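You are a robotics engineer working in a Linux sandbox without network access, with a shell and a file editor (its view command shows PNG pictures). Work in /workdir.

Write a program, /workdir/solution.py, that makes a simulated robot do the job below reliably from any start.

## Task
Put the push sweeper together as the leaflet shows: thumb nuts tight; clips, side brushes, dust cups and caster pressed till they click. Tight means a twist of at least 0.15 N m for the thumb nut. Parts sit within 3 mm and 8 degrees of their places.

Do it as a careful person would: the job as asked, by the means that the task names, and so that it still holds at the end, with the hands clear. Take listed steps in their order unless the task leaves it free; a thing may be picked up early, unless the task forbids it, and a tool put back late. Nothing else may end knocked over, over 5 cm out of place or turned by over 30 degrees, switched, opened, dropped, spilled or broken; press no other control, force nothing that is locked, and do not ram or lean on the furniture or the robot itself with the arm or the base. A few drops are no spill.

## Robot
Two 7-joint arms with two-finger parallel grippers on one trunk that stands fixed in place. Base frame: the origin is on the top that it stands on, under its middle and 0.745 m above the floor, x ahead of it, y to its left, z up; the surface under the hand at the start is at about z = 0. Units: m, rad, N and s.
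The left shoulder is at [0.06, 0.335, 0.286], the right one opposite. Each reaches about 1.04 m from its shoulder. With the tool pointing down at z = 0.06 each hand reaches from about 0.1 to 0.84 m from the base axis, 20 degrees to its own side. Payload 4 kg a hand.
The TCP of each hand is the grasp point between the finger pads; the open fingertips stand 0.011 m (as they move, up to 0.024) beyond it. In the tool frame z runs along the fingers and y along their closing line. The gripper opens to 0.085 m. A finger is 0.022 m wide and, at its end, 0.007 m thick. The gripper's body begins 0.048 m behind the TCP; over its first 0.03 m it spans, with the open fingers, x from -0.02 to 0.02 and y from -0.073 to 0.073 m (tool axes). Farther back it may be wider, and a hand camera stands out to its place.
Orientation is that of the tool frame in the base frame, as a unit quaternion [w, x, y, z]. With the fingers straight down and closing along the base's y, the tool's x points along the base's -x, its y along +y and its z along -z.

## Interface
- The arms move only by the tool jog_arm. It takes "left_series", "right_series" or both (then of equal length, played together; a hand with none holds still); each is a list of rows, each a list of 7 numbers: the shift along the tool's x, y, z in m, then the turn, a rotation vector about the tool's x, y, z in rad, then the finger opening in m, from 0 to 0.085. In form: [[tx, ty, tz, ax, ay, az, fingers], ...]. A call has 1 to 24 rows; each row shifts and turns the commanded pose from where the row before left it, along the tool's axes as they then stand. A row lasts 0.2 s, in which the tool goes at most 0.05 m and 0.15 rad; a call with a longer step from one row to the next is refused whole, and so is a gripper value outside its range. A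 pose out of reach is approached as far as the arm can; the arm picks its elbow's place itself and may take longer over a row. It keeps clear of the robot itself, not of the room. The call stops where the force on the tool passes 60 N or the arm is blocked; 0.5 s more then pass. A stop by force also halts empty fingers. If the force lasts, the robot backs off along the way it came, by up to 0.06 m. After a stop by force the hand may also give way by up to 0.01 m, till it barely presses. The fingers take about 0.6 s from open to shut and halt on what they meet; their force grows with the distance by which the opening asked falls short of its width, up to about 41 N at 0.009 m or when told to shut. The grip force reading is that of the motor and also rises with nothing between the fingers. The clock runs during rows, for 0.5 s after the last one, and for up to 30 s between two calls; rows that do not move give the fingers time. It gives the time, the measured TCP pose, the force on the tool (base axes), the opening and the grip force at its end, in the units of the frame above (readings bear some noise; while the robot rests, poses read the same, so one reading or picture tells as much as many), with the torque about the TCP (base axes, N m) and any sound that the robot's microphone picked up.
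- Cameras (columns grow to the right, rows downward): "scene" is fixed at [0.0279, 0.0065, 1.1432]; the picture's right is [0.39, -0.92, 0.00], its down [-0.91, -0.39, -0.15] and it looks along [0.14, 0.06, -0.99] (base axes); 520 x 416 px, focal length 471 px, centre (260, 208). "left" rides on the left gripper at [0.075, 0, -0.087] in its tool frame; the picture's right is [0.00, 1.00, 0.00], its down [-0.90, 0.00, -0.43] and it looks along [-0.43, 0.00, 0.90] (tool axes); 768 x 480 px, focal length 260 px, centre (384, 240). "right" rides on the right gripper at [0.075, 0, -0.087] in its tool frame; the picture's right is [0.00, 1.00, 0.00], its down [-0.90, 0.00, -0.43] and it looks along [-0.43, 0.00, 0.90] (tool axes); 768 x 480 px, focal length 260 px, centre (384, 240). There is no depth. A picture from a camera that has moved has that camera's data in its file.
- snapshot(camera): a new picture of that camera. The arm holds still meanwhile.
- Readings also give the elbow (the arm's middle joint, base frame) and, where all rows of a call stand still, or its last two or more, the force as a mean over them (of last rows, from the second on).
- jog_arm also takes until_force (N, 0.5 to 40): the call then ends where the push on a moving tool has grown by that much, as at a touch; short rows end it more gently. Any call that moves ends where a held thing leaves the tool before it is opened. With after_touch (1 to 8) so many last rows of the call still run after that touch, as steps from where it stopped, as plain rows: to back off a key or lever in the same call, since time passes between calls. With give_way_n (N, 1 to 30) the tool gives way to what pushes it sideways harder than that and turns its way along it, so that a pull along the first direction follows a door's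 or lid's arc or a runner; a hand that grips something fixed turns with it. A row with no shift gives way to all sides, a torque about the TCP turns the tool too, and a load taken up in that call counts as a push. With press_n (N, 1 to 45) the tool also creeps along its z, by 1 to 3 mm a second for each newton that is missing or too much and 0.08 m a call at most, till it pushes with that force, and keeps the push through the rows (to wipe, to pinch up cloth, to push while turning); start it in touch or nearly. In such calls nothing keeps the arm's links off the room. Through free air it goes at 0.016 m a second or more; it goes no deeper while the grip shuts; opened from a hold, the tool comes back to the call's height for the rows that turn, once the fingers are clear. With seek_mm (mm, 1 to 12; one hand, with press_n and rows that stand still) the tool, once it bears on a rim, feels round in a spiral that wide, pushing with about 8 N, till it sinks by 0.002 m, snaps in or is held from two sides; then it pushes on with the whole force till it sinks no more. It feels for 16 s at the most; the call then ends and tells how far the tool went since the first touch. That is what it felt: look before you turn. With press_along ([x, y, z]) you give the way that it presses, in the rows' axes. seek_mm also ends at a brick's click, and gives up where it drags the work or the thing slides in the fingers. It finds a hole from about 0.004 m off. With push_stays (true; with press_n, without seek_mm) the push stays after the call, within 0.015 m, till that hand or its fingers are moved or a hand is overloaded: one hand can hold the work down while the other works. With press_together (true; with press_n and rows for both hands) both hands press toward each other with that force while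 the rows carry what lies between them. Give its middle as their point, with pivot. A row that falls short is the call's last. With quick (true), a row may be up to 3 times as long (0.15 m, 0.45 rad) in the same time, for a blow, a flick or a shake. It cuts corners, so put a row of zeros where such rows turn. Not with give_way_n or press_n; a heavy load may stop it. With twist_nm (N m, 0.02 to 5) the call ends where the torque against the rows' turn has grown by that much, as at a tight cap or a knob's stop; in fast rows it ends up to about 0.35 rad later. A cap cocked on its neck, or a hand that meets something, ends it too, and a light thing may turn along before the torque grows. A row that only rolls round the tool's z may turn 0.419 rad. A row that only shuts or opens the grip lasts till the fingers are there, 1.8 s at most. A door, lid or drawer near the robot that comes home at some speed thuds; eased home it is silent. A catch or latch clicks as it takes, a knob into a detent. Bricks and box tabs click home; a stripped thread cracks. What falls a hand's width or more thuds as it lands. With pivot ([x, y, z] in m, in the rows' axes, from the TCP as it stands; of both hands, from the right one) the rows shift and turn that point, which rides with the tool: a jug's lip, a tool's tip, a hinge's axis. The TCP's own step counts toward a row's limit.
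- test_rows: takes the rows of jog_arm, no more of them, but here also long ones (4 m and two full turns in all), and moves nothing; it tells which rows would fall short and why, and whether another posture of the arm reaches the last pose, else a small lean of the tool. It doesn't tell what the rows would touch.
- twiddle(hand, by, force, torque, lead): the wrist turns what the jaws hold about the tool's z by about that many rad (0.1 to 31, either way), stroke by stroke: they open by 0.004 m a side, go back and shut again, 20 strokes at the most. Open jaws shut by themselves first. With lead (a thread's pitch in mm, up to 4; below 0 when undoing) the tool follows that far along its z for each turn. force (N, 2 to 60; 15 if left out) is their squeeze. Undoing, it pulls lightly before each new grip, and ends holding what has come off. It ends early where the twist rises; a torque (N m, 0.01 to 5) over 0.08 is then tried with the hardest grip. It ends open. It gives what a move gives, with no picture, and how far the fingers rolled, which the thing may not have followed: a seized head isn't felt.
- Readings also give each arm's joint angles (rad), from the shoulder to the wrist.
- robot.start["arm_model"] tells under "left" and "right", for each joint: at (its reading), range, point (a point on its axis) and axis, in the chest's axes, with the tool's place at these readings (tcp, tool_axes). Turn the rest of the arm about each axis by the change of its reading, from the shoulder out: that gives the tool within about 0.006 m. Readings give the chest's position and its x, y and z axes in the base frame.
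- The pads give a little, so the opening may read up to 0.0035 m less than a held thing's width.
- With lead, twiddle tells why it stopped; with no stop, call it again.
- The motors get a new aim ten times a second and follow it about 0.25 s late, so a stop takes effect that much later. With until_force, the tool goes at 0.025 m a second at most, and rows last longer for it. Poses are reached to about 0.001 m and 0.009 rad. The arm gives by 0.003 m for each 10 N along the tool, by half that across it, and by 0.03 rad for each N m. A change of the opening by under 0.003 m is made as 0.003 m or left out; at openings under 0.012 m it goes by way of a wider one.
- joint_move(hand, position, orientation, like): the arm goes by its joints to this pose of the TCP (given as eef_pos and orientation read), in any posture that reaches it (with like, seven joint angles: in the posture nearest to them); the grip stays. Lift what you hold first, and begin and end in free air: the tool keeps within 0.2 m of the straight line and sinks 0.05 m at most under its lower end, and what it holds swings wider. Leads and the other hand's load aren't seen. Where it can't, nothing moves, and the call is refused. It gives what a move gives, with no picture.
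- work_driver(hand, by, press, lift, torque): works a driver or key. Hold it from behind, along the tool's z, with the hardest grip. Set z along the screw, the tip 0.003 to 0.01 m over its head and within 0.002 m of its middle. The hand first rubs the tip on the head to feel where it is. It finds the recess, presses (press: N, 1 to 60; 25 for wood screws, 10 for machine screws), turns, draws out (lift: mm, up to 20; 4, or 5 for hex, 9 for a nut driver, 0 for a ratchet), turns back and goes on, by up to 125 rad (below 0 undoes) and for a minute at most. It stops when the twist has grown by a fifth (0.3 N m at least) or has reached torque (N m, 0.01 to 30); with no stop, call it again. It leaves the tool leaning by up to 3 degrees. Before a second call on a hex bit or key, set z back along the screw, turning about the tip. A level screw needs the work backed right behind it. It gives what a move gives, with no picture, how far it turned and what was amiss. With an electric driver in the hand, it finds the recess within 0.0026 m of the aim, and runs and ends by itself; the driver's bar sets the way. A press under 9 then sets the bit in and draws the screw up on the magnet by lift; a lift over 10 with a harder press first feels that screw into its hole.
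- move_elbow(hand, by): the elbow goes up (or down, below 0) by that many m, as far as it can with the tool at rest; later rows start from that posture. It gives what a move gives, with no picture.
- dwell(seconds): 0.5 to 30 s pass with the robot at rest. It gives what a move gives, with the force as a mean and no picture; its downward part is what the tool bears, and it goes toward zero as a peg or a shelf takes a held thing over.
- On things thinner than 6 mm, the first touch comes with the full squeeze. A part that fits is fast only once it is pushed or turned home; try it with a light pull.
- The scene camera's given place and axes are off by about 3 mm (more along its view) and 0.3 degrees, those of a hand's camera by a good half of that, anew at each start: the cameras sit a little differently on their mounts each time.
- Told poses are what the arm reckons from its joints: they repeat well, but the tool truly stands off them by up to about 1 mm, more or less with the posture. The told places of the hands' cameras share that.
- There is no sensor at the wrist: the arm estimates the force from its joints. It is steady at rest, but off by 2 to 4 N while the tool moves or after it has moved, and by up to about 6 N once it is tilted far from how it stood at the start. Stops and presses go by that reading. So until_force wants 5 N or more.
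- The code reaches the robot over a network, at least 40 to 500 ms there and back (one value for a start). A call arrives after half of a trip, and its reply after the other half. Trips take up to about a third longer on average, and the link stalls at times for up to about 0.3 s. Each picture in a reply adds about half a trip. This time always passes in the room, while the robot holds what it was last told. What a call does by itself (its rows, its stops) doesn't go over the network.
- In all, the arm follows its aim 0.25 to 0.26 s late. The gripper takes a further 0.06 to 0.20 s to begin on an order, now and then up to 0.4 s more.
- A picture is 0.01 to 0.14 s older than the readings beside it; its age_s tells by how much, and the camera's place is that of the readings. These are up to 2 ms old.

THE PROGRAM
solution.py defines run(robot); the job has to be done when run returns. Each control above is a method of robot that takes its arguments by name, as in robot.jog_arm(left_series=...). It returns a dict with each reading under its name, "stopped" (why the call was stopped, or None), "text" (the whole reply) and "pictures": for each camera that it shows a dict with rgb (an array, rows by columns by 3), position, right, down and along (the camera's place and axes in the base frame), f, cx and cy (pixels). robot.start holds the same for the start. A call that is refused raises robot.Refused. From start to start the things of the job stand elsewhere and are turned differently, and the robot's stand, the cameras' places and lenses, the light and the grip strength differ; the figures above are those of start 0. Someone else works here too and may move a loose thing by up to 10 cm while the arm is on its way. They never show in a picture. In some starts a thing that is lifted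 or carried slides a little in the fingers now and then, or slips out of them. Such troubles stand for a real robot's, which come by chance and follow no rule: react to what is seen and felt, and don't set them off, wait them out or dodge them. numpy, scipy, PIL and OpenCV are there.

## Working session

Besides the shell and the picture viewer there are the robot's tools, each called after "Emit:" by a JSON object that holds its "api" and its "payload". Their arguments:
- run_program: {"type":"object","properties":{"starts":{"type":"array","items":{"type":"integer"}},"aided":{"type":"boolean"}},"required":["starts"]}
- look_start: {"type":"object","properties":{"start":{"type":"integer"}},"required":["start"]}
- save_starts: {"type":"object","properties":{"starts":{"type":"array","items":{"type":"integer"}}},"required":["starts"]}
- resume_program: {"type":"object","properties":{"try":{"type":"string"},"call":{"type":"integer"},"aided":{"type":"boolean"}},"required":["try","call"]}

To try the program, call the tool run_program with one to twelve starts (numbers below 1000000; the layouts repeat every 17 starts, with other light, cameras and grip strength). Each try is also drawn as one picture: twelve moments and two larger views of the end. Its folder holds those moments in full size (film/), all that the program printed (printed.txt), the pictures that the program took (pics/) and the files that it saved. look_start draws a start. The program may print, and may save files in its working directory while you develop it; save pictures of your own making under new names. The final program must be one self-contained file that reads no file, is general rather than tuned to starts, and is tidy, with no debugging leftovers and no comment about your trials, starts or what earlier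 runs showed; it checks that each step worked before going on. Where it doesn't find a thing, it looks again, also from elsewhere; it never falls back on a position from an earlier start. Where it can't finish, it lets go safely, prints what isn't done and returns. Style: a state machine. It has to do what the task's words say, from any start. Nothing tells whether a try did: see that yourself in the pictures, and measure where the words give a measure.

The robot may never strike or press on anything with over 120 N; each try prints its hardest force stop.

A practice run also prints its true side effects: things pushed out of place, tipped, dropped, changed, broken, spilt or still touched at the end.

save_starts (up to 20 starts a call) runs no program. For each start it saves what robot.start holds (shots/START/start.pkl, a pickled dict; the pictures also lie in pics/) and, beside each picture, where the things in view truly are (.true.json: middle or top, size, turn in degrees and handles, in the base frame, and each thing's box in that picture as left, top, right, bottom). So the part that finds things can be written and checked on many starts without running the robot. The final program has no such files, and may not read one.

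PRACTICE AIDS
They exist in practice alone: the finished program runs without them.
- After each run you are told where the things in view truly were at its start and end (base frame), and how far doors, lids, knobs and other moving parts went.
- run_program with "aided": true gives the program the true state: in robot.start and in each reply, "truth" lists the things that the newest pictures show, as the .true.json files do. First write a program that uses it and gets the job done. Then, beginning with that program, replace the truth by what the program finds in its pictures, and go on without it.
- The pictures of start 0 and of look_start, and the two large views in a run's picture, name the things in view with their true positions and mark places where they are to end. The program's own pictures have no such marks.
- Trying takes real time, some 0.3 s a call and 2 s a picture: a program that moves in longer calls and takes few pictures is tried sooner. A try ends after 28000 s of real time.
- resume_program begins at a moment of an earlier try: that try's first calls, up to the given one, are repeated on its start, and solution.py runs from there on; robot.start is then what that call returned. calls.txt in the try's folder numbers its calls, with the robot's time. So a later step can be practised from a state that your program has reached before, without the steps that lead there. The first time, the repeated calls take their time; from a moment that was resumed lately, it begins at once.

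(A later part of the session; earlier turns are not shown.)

Emit:
{"api": "run_program", "payload": {"starts": [68,70,71,73,59,60,61,91,79,66,65,64]}}

```text
start 68: the program ran to its end; ended at 2193 s after 1271 calls; force stops 0; side effects: none; picture: runs/024_start68/film.png
truly, at the start (base frame, m): sweeper shell middle [0.304, 0.04, 0.023], turned -90.0 degrees; small gear middle [0.125, 0.071, 0.01], turned -119.0 degrees; middle gear middle [0.416, 0.458, 0.01], turned -157.0 degrees; large gear middle [0.341, 0.417, 0.019], turned -75.0 degrees; sweeper wheel middle [0.453, -0.277, 0.033], turned -88.0 degrees; small gear middle [0.233, -0.191, 0.01], turned -22.0 degrees; middle gear middle [0.286, -0.309, 0.01], turned 62.0 degrees; large gear middle [0.146, -0.079, 0.019], turned 55.0 degrees; sweeper wheel middle [0.454, -0.33, 0.033], turned -88.0 degrees; brush roller middle [0.45, -0.171, 0.033], turned -88.0 degrees; lint comb middle [0.196, 0.271, 0.019], turned -149.0 degrees; gear cover middle [0.452, 0.047, 0.013], turned -96.0 degrees; axle clip middle [0.156, 0.366, 0.008], turned 148.0 degrees; dust cup middle [0.454, 0.384, 0.017], turned -166.0 degrees; thumb nut middle [0.21, 0.35, 0.008], turned 87.0 degrees; axle clip middle [0.174, -0.175, 0.008], turned -95.0 degrees
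truly, at the end (base frame, m): sweeper shell middle [0.302, 0.04, 0.023], turned -93.0 degrees; small gear middle [0.303, -0.05, 0.021], turned 63.0 degrees; middle gear middle [0.334, 0.114, 0.021], turned -150.0 degrees; sweeper wheel middle [0.276, -0.071, 0.031], turned -92.0 degrees; small gear middle [0.312, 0.129, 0.021], turned 25.0 degrees; middle gear middle [0.326, -0.038, 0.021], turned 92.0 degrees; large gear middle [0.358, -0.05, 0.03], turned -38.0 degrees; sweeper wheel middle [0.288, 0.153, 0.031], turned -93.0 degrees; brush roller middle [0.282, 0.041, 0.031], turned -93.0 degrees; lint comb middle [0.317, 0.039, 0.023], turned 87.0 degrees; gear cover middle [0.362, 0.037, 0.034], turned -93.0 degrees; axle clip middle [0.278, -0.044, 0.037], turned -93.0 degrees; dust cup middle [0.229, -0.021, 0.021], turned -93.0 degrees; thumb nut middle [0.361, 0.01, 0.045], turned -125.0 degrees; side brush middle [0.376, 0.123, 0.047], turned -94.0 degrees; axle clip middle [0.287, 0.125, 0.037], turned -93.0 degrees
1 msgs: the sweeper is put together cpu 174

start 70: the program ran to its end; ended at 1995 s after 1224 calls; force stops 0; side effects: none; picture: runs/024_start70/film.png
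truly, at the start (base frame, m): sweeper shell middle [0.304, 0.146, 0.023], turned -90.0 degrees; small gear middle [0.223, 0.365, 0.01], turned 45.0 degrees; large gear middle [0.385, 0.355, 0.019], turned -36.0 degrees; sweeper wheel middle [0.451, -0.195, 0.033], turned -90.0 degrees; small gear middle [0.526, -0.184, 0.01], turned -30.0 degrees; middle gear middle [0.28, -0.225, 0.01], turned -85.0 degrees; large gear middle [0.14, -0.016, 0.019], turned -170.0 degrees; sweeper wheel middle [0.449, -0.248, 0.033], turned -90.0 degrees; brush roller middle [0.451, -0.089, 0.033], turned -90.0 degrees; lint comb middle [0.071, 0.509, 0.019], turned -5.0 degrees; gear cover middle [0.45, 0.143, 0.013], turned -89.0 degrees; axle clip middle [0.449, 0.351, 0.008], turned 79.0 degrees; dust cup middle [0.288, 0.543, 0.017], turned 169.0 degrees; thumb nut middle [0.514, 0.413, 0.008], turned 85.0 degrees; side brush middle [0.481, 0.572, 0.009], turned -2.0 degrees; axle clip middle [0.145, 0.208, 0.008], turned 73.0 degrees
truly, at the end (base frame, m): sweeper shell middle [0.314, 0.147, 0.023], turned -91.0 degrees; small gear middle [0.318, 0.057, 0.021], turned -74.0 degrees; middle gear middle [0.343, 0.223, 0.021], turned -75.0 degrees; sweeper wheel middle [0.293, 0.034, 0.031], turned -91.0 degrees; small gear middle [0.321, 0.237, 0.021], turned 31.0 degrees; middle gear middle [0.34, 0.07, 0.021], turned -96.0 degrees; large gear middle [0.373, 0.059, 0.03], turned 149.0 degrees; sweeper wheel middle [0.297, 0.258, 0.031], turned -91.0 degrees; brush roller middle [0.295, 0.147, 0.031], turned -91.0 degrees; lint comb middle [0.329, 0.146, 0.023], turned -91.0 degrees; gear cover middle [0.374, 0.145, 0.034], turned -91.0 degrees; axle clip middle [0.293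, 0.063, 0.037], turned -91.0 degrees; dust cup middle [0.243, 0.084, 0.021], turned -91.0 degrees; thumb nut middle [0.375, 0.173, 0.045], turned 83.0 degrees; side brush middle [0.379, 0.224, 0.047], turned -165.0 degrees; axle clip middle [0.296, 0.232, 0.037], turned 89.0 degrees
1 msgs: the sweeper is put together cpu 201

start 71: the program ran to its end; ended at 2311 s after 1397 calls; force stops 0; side effects: none; picture: runs/024_start71/film.png
truly, at the start (base frame, m): sweeper shell middle [0.296, -0.054, 0.023], turned -92.0 degrees; small gear middle [0.343, 0.298, 0.01], turned -5.0 degrees; middle gear middle [0.315, 0.178, 0.01], turned 144.0 degrees; large gear middle [0.237, 0.14, 0.019], turned 124.0 degrees; sweeper wheel middle [0.451, -0.395, 0.033], turned -90.0 degrees; small gear middle [0.146, -0.393, 0.01], turned -39.0 degrees; middle gear middle [0.121, -0.214, 0.01], turned -117.0 degrees; large gear middle [0.098, -0.141, 0.019], turned -124.0 degrees; sweeper wheel middle [0.449, -0.448, 0.033], turned -90.0 degrees; brush roller middle [0.451, -0.289, 0.033], turned -90.0 degrees; lint comb middle [0.477, 0.343, 0.019], turned 35.0 degrees; gear cover middle [0.45, -0.05, 0.013], turned -90.0 degrees; axle clip middle [0.176, 0.349, 0.008], turned -164.0 degrees; dust cup middle [0.19, 0.265, 0.017], turned 83.0 degrees; thumb nut middle [0.139, 0.052, 0.008], turned 110.0 degrees; side brush middle [0.421, 0.156, 0.009], turned -91.0 degrees
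truly, at the end (base frame, m): sweeper shell middle [0.287, -0.034, 0.023], turned -91.0 degrees; small gear middle [0.294, 0.056, 0.021], turned -5.0 degrees; middle gear middle [0.316, 0.041, 0.021], turned 111.0 degrees; large gear middle [0.349, 0.051, 0.03], turned 123.0 degrees; sweeper wheel middle [0.266, -0.146, 0.031], turned 89.0 degrees; small gear middle [0.291, -0.124, 0.021], turned 156.0 degrees; middle gear middle [0.314, -0.111, 0.021], turned -144.0 degrees; large gear middle [0.346, -0.122, 0.03], turned -66.0 degrees; sweeper wheel middle [0.269, 0.077, 0.031], turned -90.0 degrees; brush roller middle [0.268, -0.033, 0.031], turned 89.0 degrees; lint comb middle [0.303, -0.034, 0.023], turned 89.0 degrees; gear cover middle [0.348, -0.035, 0.034], turned 89.0 degrees; axle clip middle [0.269, 0.051, 0.037], turned -91.0 degrees; dust cup middle [0.219, 0.031, 0.021], turned -91.0 degrees; thumb nut middle [0.348, -0.062, 0.045], turned 80.0 degrees; side brush middle [0.347, 0.043, 0.047], turned 165.0 degrees
3 msgs: GRASP: the middle gear is no longer where it was | ALIGN: the dust cup has slipped out | the sweeper is put together cpu 192

start 73: the program ran to its end; ended at 2272 s after 1465 calls; force stops 0; side effects: none; picture: runs/024_start73/film.png
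truly, at the start (base frame, m): sweeper shell middle [0.294, 0.05, 0.023], turned -90.0 degrees; small gear middle [0.072, 0.445, 0.01], turned 163.0 degrees; middle gear middle [0.164, 0.297, 0.01], turned 131.0 degrees; large gear middle [0.321, 0.386, 0.019], turned 4.0 degrees; sweeper wheel middle [0.44, -0.284, 0.033], turned -95.0 degrees; small gear middle [0.36, -0.2, 0.01], turned 45.0 degrees; middle gear middle [0.308, -0.298, 0.01], turned 107.0 degrees; large gear middle [0.587, -0.277, 0.019], turned -93.0 degrees; sweeper wheel middle [0.435, -0.336, 0.033], turned -95.0 degrees; brush roller middle [0.449, -0.178, 0.033], turned -95.0 degrees; lint comb middle [0.371, 0.514, 0.019], turned -56.0 degrees; gear cover middle [0.448, 0.078, 0.013], turned -91.0 degrees; axle clip middle [0.206, 0.433, 0.008], turned 110.0 degrees; dust cup middle [0.114, 0.192, 0.017], turned 112.0 degrees; thumb nut middle [0.223, 0.567, 0.008], turned 28.0 degrees; side brush middle [0.251, 0.278, 0.009], turned 101.0 degrees
truly, at the end (base frame, m): sweeper shell middle [0.3, 0.048, 0.023], turned -92.0 degrees; small gear middle [0.309, 0.138, 0.021], turned -46.0 degrees; middle gear middle [0.331, 0.123, 0.021], turned 114.0 degrees; large gear middle [0.364, 0.132, 0.03], turned -152.0 degrees; sweeper wheel middle [0.285, 0.161, 0.031], turned 87.0 degrees; small gear middle [0.302, -0.042, 0.021], turned 157.0 degrees; middle gear middle [0.325, -0.029, 0.021], turned 134.0 degrees; large gear middle [0.357, -0.04, 0.03], turned -44.0 degrees; sweeper wheel middle [0.276, -0.063, 0.031], turned -92.0 degrees; brush roller middle [0.28, 0.049, 0.031], turned 88.0 degrees; lint comb middle [0.315, 0.048, 0.023], turned 88.0 degrees; gear cover middle [0.361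, 0.045, 0.034], turned -92.0 degrees; axle clip middle [0.277, -0.035, 0.037], turned 88.0 degrees; dust cup middle [0.233, 0.116, 0.021], turned -93.0 degrees; thumb nut middle [0.362, 0.073, 0.045], turned 65.0 degrees; side brush middle [0.351, -0.047, 0.047], turned 133.0 degrees
3 msgs: ALIGN: the comb has slipped out | SET_ASIDE: the dust cup has slipped out | the sweeper is put together cpu 212

start 59: the program ran to its end; ended at 2674 s after 1374 calls; force stops 0; side effects: none; picture: runs/024_start59/film.png
truly, at the start (base frame, m): sweeper shell middle [0.244, 0.1, 0.023], turned -90.0 degrees; small gear middle [0.148, 0.296, 0.01], turned -161.0 degrees; middle gear middle [0.135, 0.499, 0.01], turned 168.0 degrees; large gear middle [0.063, 0.421, 0.019], turned 144.0 degrees; sweeper wheel middle [0.401, -0.245, 0.033], turned -90.0 degrees; small gear middle [0.599, -0.168, 0.01], turned -110.0 degrees; large gear middle [0.282, -0.094, 0.019], turned -107.0 degrees; sweeper wheel middle [0.399, -0.298, 0.033], turned -90.0 degrees; brush roller middle [0.401, -0.139, 0.033], turned -90.0 degrees; lint comb middle [0.249, 0.289, 0.019], turned 27.0 degrees; gear cover middle [0.387, 0.099, 0.013], turned -89.0 degrees; dust cup middle [0.345, 0.441, 0.017], turned 79.0 degrees; thumb nut middle [0.162, 0.347, 0.008], turned -7.0 degrees; side brush middle [0.385, 0.601, 0.009], turned 15.0 degrees; dust cup middle [0.281, -0.279, 0.017], turned -92.0 degrees; thumb nut middle [0.155, -0.386, 0.008], turned -19.0 degrees
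truly, at the end (base frame, m): sweeper shell middle [0.243, 0.119, 0.023], turned -90.0 degrees; small gear middle [0.249, 0.209, 0.021], turned 153.0 degrees; middle gear middle [0.271, 0.195, 0.021], turned 104.0 degrees; large gear middle [0.304, 0.206, 0.03], turned 113.0 degrees; sweeper wheel middle [0.223, 0.231, 0.031], turned -89.0 degrees; small gear middle [0.25, 0.029, 0.021], turned -149.0 degrees; middle gear middle [0.272, 0.043, 0.021], turned -84.0 degrees; large gear middle [0.305, 0.033, 0.03], turned -124.0 degrees; sweeper wheel middle [0.225, 0.007, 0.031], turned -90.0 degrees; brush roller middle [0.224, 0.119, 0.031], turned 90.0 degrees; lint comb middle [0.259, 0.119, 0.023], turned 90.0 degrees; gear cover middle [0.304, 0.119, 0.034], turned 90.0 degrees; axle clip middle [0.224, 0.204, 0.037], turned -90.0 degrees; dust cup middle [0.175, 0.054, 0.021], turned -90.0 degrees; thumb nut middle [0.305, 0.093, 0.045], turned -25.0 degrees; side brush middle [0.296, 0.21, 0.047], turned 60.0 degrees
3 msgs: GRASP: the thumb nut has slipped out | SET_ASIDE: the caster has slipped out | the sweeper is put together cpu 200

start 60: the program ran to its end; ended at 1932 s after 1196 calls; force stops 0; side effects: none; picture: runs/024_start60/film.png
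truly, at the start (base frame, m): sweeper shell middle [0.297, -0.055, 0.023], turned -89.0 degrees; small gear middle [0.036, 0.168, 0.01], turned 11.0 degrees; middle gear middle [0.252, 0.209, 0.01], turned 149.0 degrees; large gear middle [0.17, 0.285, 0.019], turned 43.0 degrees; sweeper wheel middle [0.438, -0.375, 0.033], turned -90.0 degrees; small gear middle [0.361, -0.238, 0.01], turned -108.0 degrees; middle gear middle [0.555, -0.334, 0.01], turned -22.0 degrees; large gear middle [0.153, -0.069, 0.019], turned -108.0 degrees; sweeper wheel middle [0.436, -0.428, 0.033], turned -90.0 degrees; brush roller middle [0.439, -0.269, 0.033], turned -90.0 degrees; lint comb middle [0.359, 0.247, 0.019], turned -160.0 degrees; gear cover middle [0.45, -0.05, 0.013], turned -90.0 degrees; axle clip middle [0.228, 0.407, 0.008], turned 112.0 degrees; dust cup middle [0.416, 0.163, 0.017], turned -76.0 degrees; thumb nut middle [0.477, 0.317, 0.008], turned 43.0 degrees; side brush middle [0.336, 0.379, 0.009], turned 63.0 degrees
truly, at the end (base frame, m): sweeper shell middle [0.293, -0.056, 0.023], turned -91.0 degrees; small gear middle [0.3, 0.033, 0.021], turned -117.0 degrees; middle gear middle [0.322, 0.019, 0.021], turned 107.0 degrees; large gear middle [0.355, 0.03, 0.03], turned -72.0 degrees; sweeper wheel middle [0.273, -0.168, 0.031], turned 89.0 degrees; small gear middle [0.298, -0.147, 0.021], turned 62.0 degrees; middle gear middle [0.321, -0.133, 0.021], turned 148.0 degrees; sweeper wheel middle [0.276, 0.055, 0.031], turned 89.0 degrees; brush roller middle [0.274, -0.056, 0.031], turned 89.0 degrees; lint comb middle [0.309, -0.057, 0.023], turned 89.0 degrees; gear cover middle [0.354, -0.057, 0.034], turned 89.0 degrees; axle clip middle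 [0.273, -0.141, 0.037], turned -91.0 degrees; dust cup middle [0.224, -0.12, 0.021], turned -91.0 degrees; thumb nut middle [0.355, -0.03, 0.045], turned 41.0 degrees; side brush middle [0.364, 0.027, 0.047], turned -106.0 degrees; axle clip middle [0.275, 0.028, 0.037], turned 89.0 degrees
3 msgs: GRASP: the large gear is no longer where it was | SEARCH: there is no room to take a look | the sweeper is put together cpu 203

start 61: the program ran to its end; ended at 2133 s after 1373 calls; force stops 0; side effects: none; picture: runs/024_start61/film.png
truly, at the start (base frame, m): sweeper shell middle [0.294, -0.15, 0.023], turned -90.0 degrees; middle gear middle [0.328, 0.37, 0.01], turned -154.0 degrees; large gear middle [0.221, 0.115, 0.019], turned 27.0 degrees; sweeper wheel middle [0.431, -0.469, 0.033], turned -92.0 degrees; small gear middle [0.532, -0.639, 0.01], turned 152.0 degrees; middle gear middle [0.331, -0.605, 0.01], turned 64.0 degrees; sweeper wheel middle [0.428, -0.521, 0.033], turned -92.0 degrees; brush roller middle [0.436, -0.363, 0.033], turned -92.0 degrees; lint comb middle [0.297, 0.045, 0.019], turned 16.0 degrees; gear cover middle [0.443, -0.068, 0.013], turned -89.0 degrees; axle clip middle [0.394, 0.258, 0.008], turned 137.0 degrees; dust cup middle [0.117, -0.068, 0.017], turned -39.0 degrees; thumb nut middle [0.077, 0.059, 0.008], turned 111.0 degrees; side brush middle [0.557, 0.081, 0.009], turned 56.0 degrees; axle clip middle [0.344, -0.418, 0.008], turned 4.0 degrees; dust cup middle [0.137, -0.423, 0.017], turned 83.0 degrees
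truly, at the end (base frame, m): sweeper shell middle [0.279, -0.156, 0.023], turned -94.0 degrees; small gear middle [0.279, -0.247, 0.021], turned -119.0 degrees; middle gear middle [0.302, -0.234, 0.021], turned -93.0 degrees; sweeper wheel middle [0.266, -0.044, 0.031], turned -94.0 degrees; small gear middle [0.29, -0.067, 0.021], turned 19.0 degrees; middle gear middle [0.311, -0.083, 0.021], turned -147.0 degrees; large gear middle [0.334, -0.247, 0.03], turned 54.0 degrees; sweeper wheel middle [0.252, -0.267, 0.031], turned -94.0 degrees; brush roller middle [0.259, -0.156, 0.031], turned -94.0 degrees; lint comb middle [0.294, -0.157, 0.023], turned 86.0 degrees; gear cover middle [0.34, -0.16, 0.034], turned -94.0 degrees; axle clip middle [0.255, -0.24, 0.037], turned 86.0 degrees; dust cup middle [0.214, -0.088, 0.021], turned -93.0 degrees; thumb nut middle [0.341, -0.133, 0.045], turned -137.0 degrees; side brush middle [0.342, -0.082, 0.047], turned 162.0 degrees; axle clip middle [0.265, -0.071, 0.037], turned -94.0 degrees
3 msgs: ALIGN: the small gear has slipped out | GRASP: the roller has slipped out | the sweeper is put together cpu 223

start 91: the program ran to its end; ended at 2403 s after 1402 calls; force stops 0; side effects: none; picture: runs/024_start91/film.png
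truly, at the start (base frame, m): sweeper shell middle [0.249, -0.13, 0.023], turned -48.0 degrees; small gear middle [0.253, 0.082, 0.01], turned -37.0 degrees; middle gear middle [0.125, -0.27, 0.01], turned -69.0 degrees; large gear middle [0.048, -0.18, 0.019], turned -124.0 degrees; sweeper wheel middle [0.609, -0.244, 0.033], turned -45.0 degrees; small gear middle [0.525, -0.25, 0.01], turned -5.0 degrees; middle gear middle [0.423, -0.257, 0.01], turned -127.0 degrees; large gear middle [0.528, -0.511, 0.019], turned -115.0 degrees; sweeper wheel middle [0.646, -0.282, 0.033], turned -45.0 degrees; brush roller middle [0.534, -0.169, 0.033], turned -45.0 degrees; lint comb middle [0.073, 0.158, 0.019], turned 60.0 degrees; gear cover middle [0.369, -0.018, 0.013], turned -45.0 degrees; axle clip middle [-0.005, 0.188, 0.008], turned -169.0 degrees; dust cup middle [0.11, 0.065, 0.017], turned 56.0 degrees; thumb nut middle [-0.136, -0.019, 0.008], turned -176.0 degrees; side brush middle [0.223, 0.256, 0.009], turned -33.0 degrees
truly, at the end (base frame, m): sweeper shell middle [0.249, -0.13, 0.023], turned -49.0 degrees; small gear middle [0.312, -0.195, 0.021], turned 70.0 degrees; middle gear middle [0.22, -0.054, 0.021], turned 53.0 degrees; large gear middle [0.238, -0.025, 0.03], turned -159.0 degrees; sweeper wheel middle [0.162, -0.058, 0.031], turned 130.0 degrees; small gear middle [0.194, -0.058, 0.021], turned 37.0 degrees; middle gear middle [0.32, -0.169, 0.021], turned -43.0 degrees; sweeper wheel middle [0.307, -0.228, 0.031], turned 131.0 degrees; brush roller middle [0.234, -0.143, 0.031], turned -49.0 degrees; lint comb middle [0.26, -0.12, 0.023], turned 131.0 degrees; gear cover middle [0.295, -0.091, 0.034], turned 131.0 degrees;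 axle clip middle [0.289, -0.206, 0.037], turned -50.0 degrees; dust cup middle [0.238, -0.224, 0.021], turned -49.0 degrees; thumb nut middle [0.277, -0.07, 0.045], turned -164.0 degrees; side brush middle [0.241, -0.016, 0.047], turned -18.0 degrees; axle clip middle [0.179, -0.078, 0.037], turned 130.0 degrees
2 msgs: SEARCH: the left arm finds no free way | the sweeper is put together cpu 246

start 79: the program ran to its end; ended at 2323 s after 1486 calls; force stops 0; side effects: none; picture: runs/024_start79/film.png
truly, at the start (base frame, m): sweeper shell middle [0.244, -0.1, 0.023], turned -90.0 degrees; small gear middle [0.163, 0.415, 0.01], turned 162.0 degrees; middle gear middle [0.039, -0.149, 0.01], turned 98.0 degrees; large gear middle [0.186, 0.156, 0.019], turned 16.0 degrees; sweeper wheel middle [0.401, -0.444, 0.033], turned -89.0 degrees; middle gear middle [0.108, -0.239, 0.01], turned 89.0 degrees; large gear middle [0.191, -0.406, 0.019], turned -65.0 degrees; sweeper wheel middle [0.401, -0.497, 0.033], turned -89.0 degrees; brush roller middle [0.399, -0.338, 0.033], turned -89.0 degrees; lint comb middle [0.163, 0.299, 0.019], turned -123.0 degrees; gear cover middle [0.387, -0.105, 0.013], turned -89.0 degrees; axle clip middle [0.006, 0.081, 0.008], turned 131.0 degrees; dust cup middle [0.302, 0.122, 0.017], turned 85.0 degrees; thumb nut middle [0.371, 0.088, 0.008], turned -19.0 degrees; side brush middle [0.484, 0.163, 0.009], turned 154.0 degrees; axle clip middle [0.27, -0.458, 0.008], turned -165.0 degrees
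truly, at the end (base frame, m): sweeper shell middle [0.253, -0.096, 0.023], turned -93.0 degrees; small gear middle [0.254, -0.187, 0.021], turned -149.0 degrees; large gear middle [0.309, -0.187, 0.03], turned 68.0 degrees; middle gear middle [0.277, -0.174, 0.021], turned -39.0 degrees; sweeper wheel middle [0.228, -0.207, 0.031], turned -94.0 degrees; brush roller middle [0.233, -0.096, 0.031], turned 87.0 degrees; lint comb middle [0.268, -0.098, 0.023], turned 87.0 degrees; gear cover middle [0.313, -0.1, 0.034], turned 87.0 degrees; axle clip middle [0.229, -0.18, 0.037], turned -93.0 degrees; dust cup middle [0.187, -0.028, 0.021], turned -93.0 degrees; thumb nut middle [0.312, -0.127, 0.045], turned 29.0 degrees; side brush middle [0.321, -0.005, 0.047], turned -18.0 degrees; dust cup middle [0.18, -0.157, 0.021], turned -94.0 degrees; thumb nut middle [0.315, -0.073, 0.045], turned -15.0 degrees; side brush middle [0.316, -0.182, 0.047], turned -59.0 degrees; ball caster middle [0.184, -0.093, 0.044], turned -143.0 degrees
3 msgs: GRASP: the middle gear is no longer where it was | ALIGN: the clip has slipped out | the sweeper is put together cpu 217

start 66: the program ran to its end; ended at 2910 s after 1427 calls; force stops 0; side effects: none; picture: runs/024_start66/film.png
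truly, at the start (base frame, m): sweeper shell middle [0.29, -0.252, 0.023], turned -87.0 degrees; small gear middle [0.126, 0.083, 0.01], turned -156.0 degrees; large gear middle [0.233, 0.105, 0.019], turned 49.0 degrees; sweeper wheel middle [0.451, -0.61, 0.033], turned -85.0 degrees; small gear middle [0.259, -0.548, 0.01], turned -85.0 degrees; middle gear middle [0.018, -0.419, 0.01], turned 64.0 degrees; large gear middle [0.339, -0.469, 0.019], turned -166.0 degrees; sweeper wheel middle [0.455, -0.662, 0.033], turned -85.0 degrees; brush roller middle [0.441, -0.504, 0.033], turned -85.0 degrees; lint comb middle [0.299, 0.06, 0.019], turned -86.0 degrees; gear cover middle [0.448, -0.252, 0.013], turned -93.0 degrees; axle clip middle [0.563, 0.057, 0.008], turned -72.0 degrees; dust cup middle [0.109, -0.081, 0.017], turned 109.0 degrees; thumb nut middle [0.217, 0.011, 0.008], turned -41.0 degrees; side brush middle [0.368, 0.035, 0.009], turned -3.0 degrees; axle clip middle [0.557, -0.497, 0.008], turned -111.0 degrees
truly, at the end (base frame, m): sweeper shell middle [0.287, -0.254, 0.023], turned -90.0 degrees; small gear middle [0.293, -0.344, 0.021], turned -141.0 degrees; middle gear middle [0.315, -0.33, 0.021], turned -88.0 degrees; sweeper wheel middle [0.269, -0.141, 0.031], turned -91.0 degrees; small gear middle [0.294, -0.164, 0.021], turned 18.0 degrees; middle gear middle [0.316, -0.178, 0.021], turned 141.0 degrees; large gear middle [0.349, -0.167, 0.03], turned 119.0 degrees; sweeper wheel middle [0.267, -0.364, 0.031], turned 90.0 degrees; brush roller middle [0.269, -0.254, 0.031], turned -90.0 degrees; lint comb middle [0.303, -0.254, 0.023], turned 90.0 degrees; gear cover middle [0.348, -0.254, 0.034], turned -90.0 degrees;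 axle clip middle [0.268, -0.338, 0.037], turned -90.0 degrees; dust cup middle [0.218, -0.316, 0.026], turned -90.0 degrees; thumb nut middle [0.348, -0.227, 0.045], turned 89.0 degrees; side brush middle [0.357, -0.341, 0.047], turned -91.0 degrees; axle clip middle [0.269, -0.169, 0.037], turned 90.0 degrees
18 msgs: CHOOSE: the shell doesn't show where it should be | SEARCH: there is no room to take a look | SEARCH: the shell doesn't show where it should be | not done: dust cup (1) cpu 273

start 65: the program ran to its end; ended at 2268 s after 1301 calls; force stops 0; side effects: none; picture: runs/024_start65/film.png
truly, at the start (base frame, m): sweeper shell middle [0.303, -0.136, 0.023], turned -90.0 degrees; small gear middle [0.051, 0.097, 0.01], turned 159.0 degrees; middle gear middle [0.328, 0.232, 0.01], turned -47.0 degrees; large gear middle [0.105, -0.125, 0.019], turned 57.0 degrees; sweeper wheel middle [0.451, -0.464, 0.033], turned -94.0 degrees; small gear middle [0.548, -0.48, 0.01], turned 34.0 degrees; middle gear middle [0.161, -0.355, 0.01], turned 36.0 degrees; large gear middle [0.045, -0.216, 0.019], turned -27.0 degrees; sweeper wheel middle [0.446, -0.517, 0.033], turned -94.0 degrees; brush roller middle [0.458, -0.358, 0.033], turned -94.0 degrees; lint comb middle [0.173, 0.348, 0.019], turned -70.0 degrees; gear cover middle [0.463, -0.148, 0.013], turned -89.0 degrees; axle clip middle [0.402, 0.2, 0.008], turned -24.0 degrees; dust cup middle [0.106, 0.205, 0.017], turned 176.0 degrees; thumb nut middle [0.101, 0.133, 0.008], turned 104.0 degrees; side brush middle [0.41, 0.068, 0.009], turned 3.0 degrees
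truly, at the end (base frame, m): sweeper shell middle [0.301, -0.152, 0.023], turned -97.0 degrees; small gear middle [0.297, -0.242, 0.021], turned 76.0 degrees; middle gear middle [0.338, -0.079, 0.021], turned 130.0 degrees; sweeper wheel middle [0.296, -0.039, 0.031], turned 83.0 degrees; small gear middle [0.318, -0.063, 0.021], turned -6.0 degrees; middle gear middle [0.321, -0.231, 0.021], turned 72.0 degrees; large gear middle [0.352, -0.245, 0.03], turned 27.0 degrees; sweeper wheel middle [0.269, -0.26, 0.031], turned -97.0 degrees; brush roller middle [0.283, -0.149, 0.031], turned 83.0 degrees; lint comb middle [0.317, -0.153, 0.023], turned 84.0 degrees; gear cover middle [0.361, -0.159, 0.034], turned 83.0 degrees; axle clip middle [0.292, -0.066, 0.037], turned 83.0 degrees; dust cup middle [0.226, -0.208, 0.021], turned -97.0 degrees; thumb nut middle [0.365, -0.132, 0.045], turned 161.0 degrees; side brush middle [0.365, -0.077, 0.047], turned 123.0 degrees; axle clip middle [0.273, -0.234, 0.037], turned -97.0 degrees
2 msgs: GRASP: the large gear is no longer where it was | the sweeper is put together cpu 182

start 64: the program ran to its end; ended at 1767 s after 1115 calls; force stops 0; side effects: none; picture: runs/024_start64/film.png
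truly, at the start (base frame, m): sweeper shell middle [0.258, 0.137, 0.023], turned -90.0 degrees; small gear middle [0.339, 0.415, 0.01], turned -17.0 degrees; middle gear middle [0.086, 0.478, 0.01], turned 78.0 degrees; large gear middle [0.251, 0.545, 0.019], turned 81.0 degrees; sweeper wheel middle [0.441, -0.228, 0.033], turned -84.0 degrees; small gear middle [0.569, -0.241, 0.01], turned -129.0 degrees; middle gear middle [0.301, -0.128, 0.01], turned 137.0 degrees; large gear middle [0.066, -0.21, 0.019], turned -38.0 degrees; sweeper wheel middle [0.445, -0.281, 0.033], turned -84.0 degrees; brush roller middle [0.431, -0.123, 0.033], turned -84.0 degrees; lint comb middle [0.324, 0.572, 0.019], turned -86.0 degrees; gear cover middle [0.42, 0.141, 0.013], turned -103.0 degrees; axle clip middle [0.407, 0.58, 0.008], turned -64.0 degrees; dust cup middle [0.217, 0.422, 0.017], turned 170.0 degrees; thumb nut middle [0.277, 0.643, 0.008], turned 133.0 degrees; side brush middle [0.469, 0.437, 0.009], turned 161.0 degrees
truly, at the end (base frame, m): sweeper shell middle [0.255, 0.138, 0.023], turned -92.0 degrees; small gear middle [0.257, 0.048, 0.021], turned 150.0 degrees; middle gear middle [0.286, 0.213, 0.021], turned -9.0 degrees; large gear middle [0.319, 0.222, 0.03], turned -51.0 degrees; sweeper wheel middle [0.24, 0.251, 0.031], turned -92.0 degrees; small gear middle [0.264, 0.228, 0.021], turned 131.0 degrees; middle gear middle [0.28, 0.061, 0.021], turned 21.0 degrees; sweeper wheel middle [0.232, 0.026, 0.031], turned -92.0 degrees; brush roller middle [0.235, 0.138, 0.031], turned -92.0 degrees; lint comb middle [0.271, 0.137, 0.023], turned -92.0 degrees; gear cover middle [0.316, 0.136, 0.034], turned 88.0 degrees; axle clip middle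 [0.239, 0.223, 0.037], turned -93.0 degrees; dust cup middle [0.188, 0.205, 0.021], turned -92.0 degrees; thumb nut middle [0.317, 0.163, 0.045], turned -177.0 degrees; side brush middle [0.311, 0.058, 0.047], turned 13.0 degrees; axle clip middle [0.233, 0.054, 0.037], turned 87.0 degrees
2 msgs: SEARCH: the left hand falls short of its aim | the sweeper is put together cpu 157
```

```bash
cd /workdir && grep '!!' runs/024_start66/log.txt | cut -c1-220 && wc -l src/*
```

```text
[1281] !! the dust cup doesn't click
[1288] !! CHOOSE: no grasp on the dust cup can be reached
[1295] !! CHOOSE: the shell doesn't show where it should be
[1298] !! SEARCH: there is no room to take a look
[1298] !! SEARCH: there is no room to take a look
[1305] !! SEARCH: the shell doesn't show where it should be
[1312] !! SEARCH: there is no room to take a look
[1331] !! SEARCH: there is no room to take a look
[1361] !! SEARCH: there is no room to take a look
[1363] !! SEARCH: the shell doesn't show where it should be
[1392] !! SEARCH: the shell doesn't show where it should be
[1397] !! SEARCH: there is no room to take a look
[1397] !! SEARCH: there is no room to take a look
[1404] !! SEARCH: the shell doesn't show where it should be
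[1417] !! SEARCH: there is no room to take a look
[1417] !! SEARCH: there is no room to take a look
[1424] !! SEARCH: there is no room to take a look
[1427] !! not done: dust cup (1)
    91 src/a_head.py
   163 src/b_solids.py
    97 src/c_shapes.py
   124 src/d_robot.py
   323 src/e_views.py
   213 src/f_kinds.py
   293 src/g_finder.py
   411 src/h_motion.py
   209 src/i_plan.py
   253 src/j_scout.py
   543 src/k_job.py
  2720 total
```

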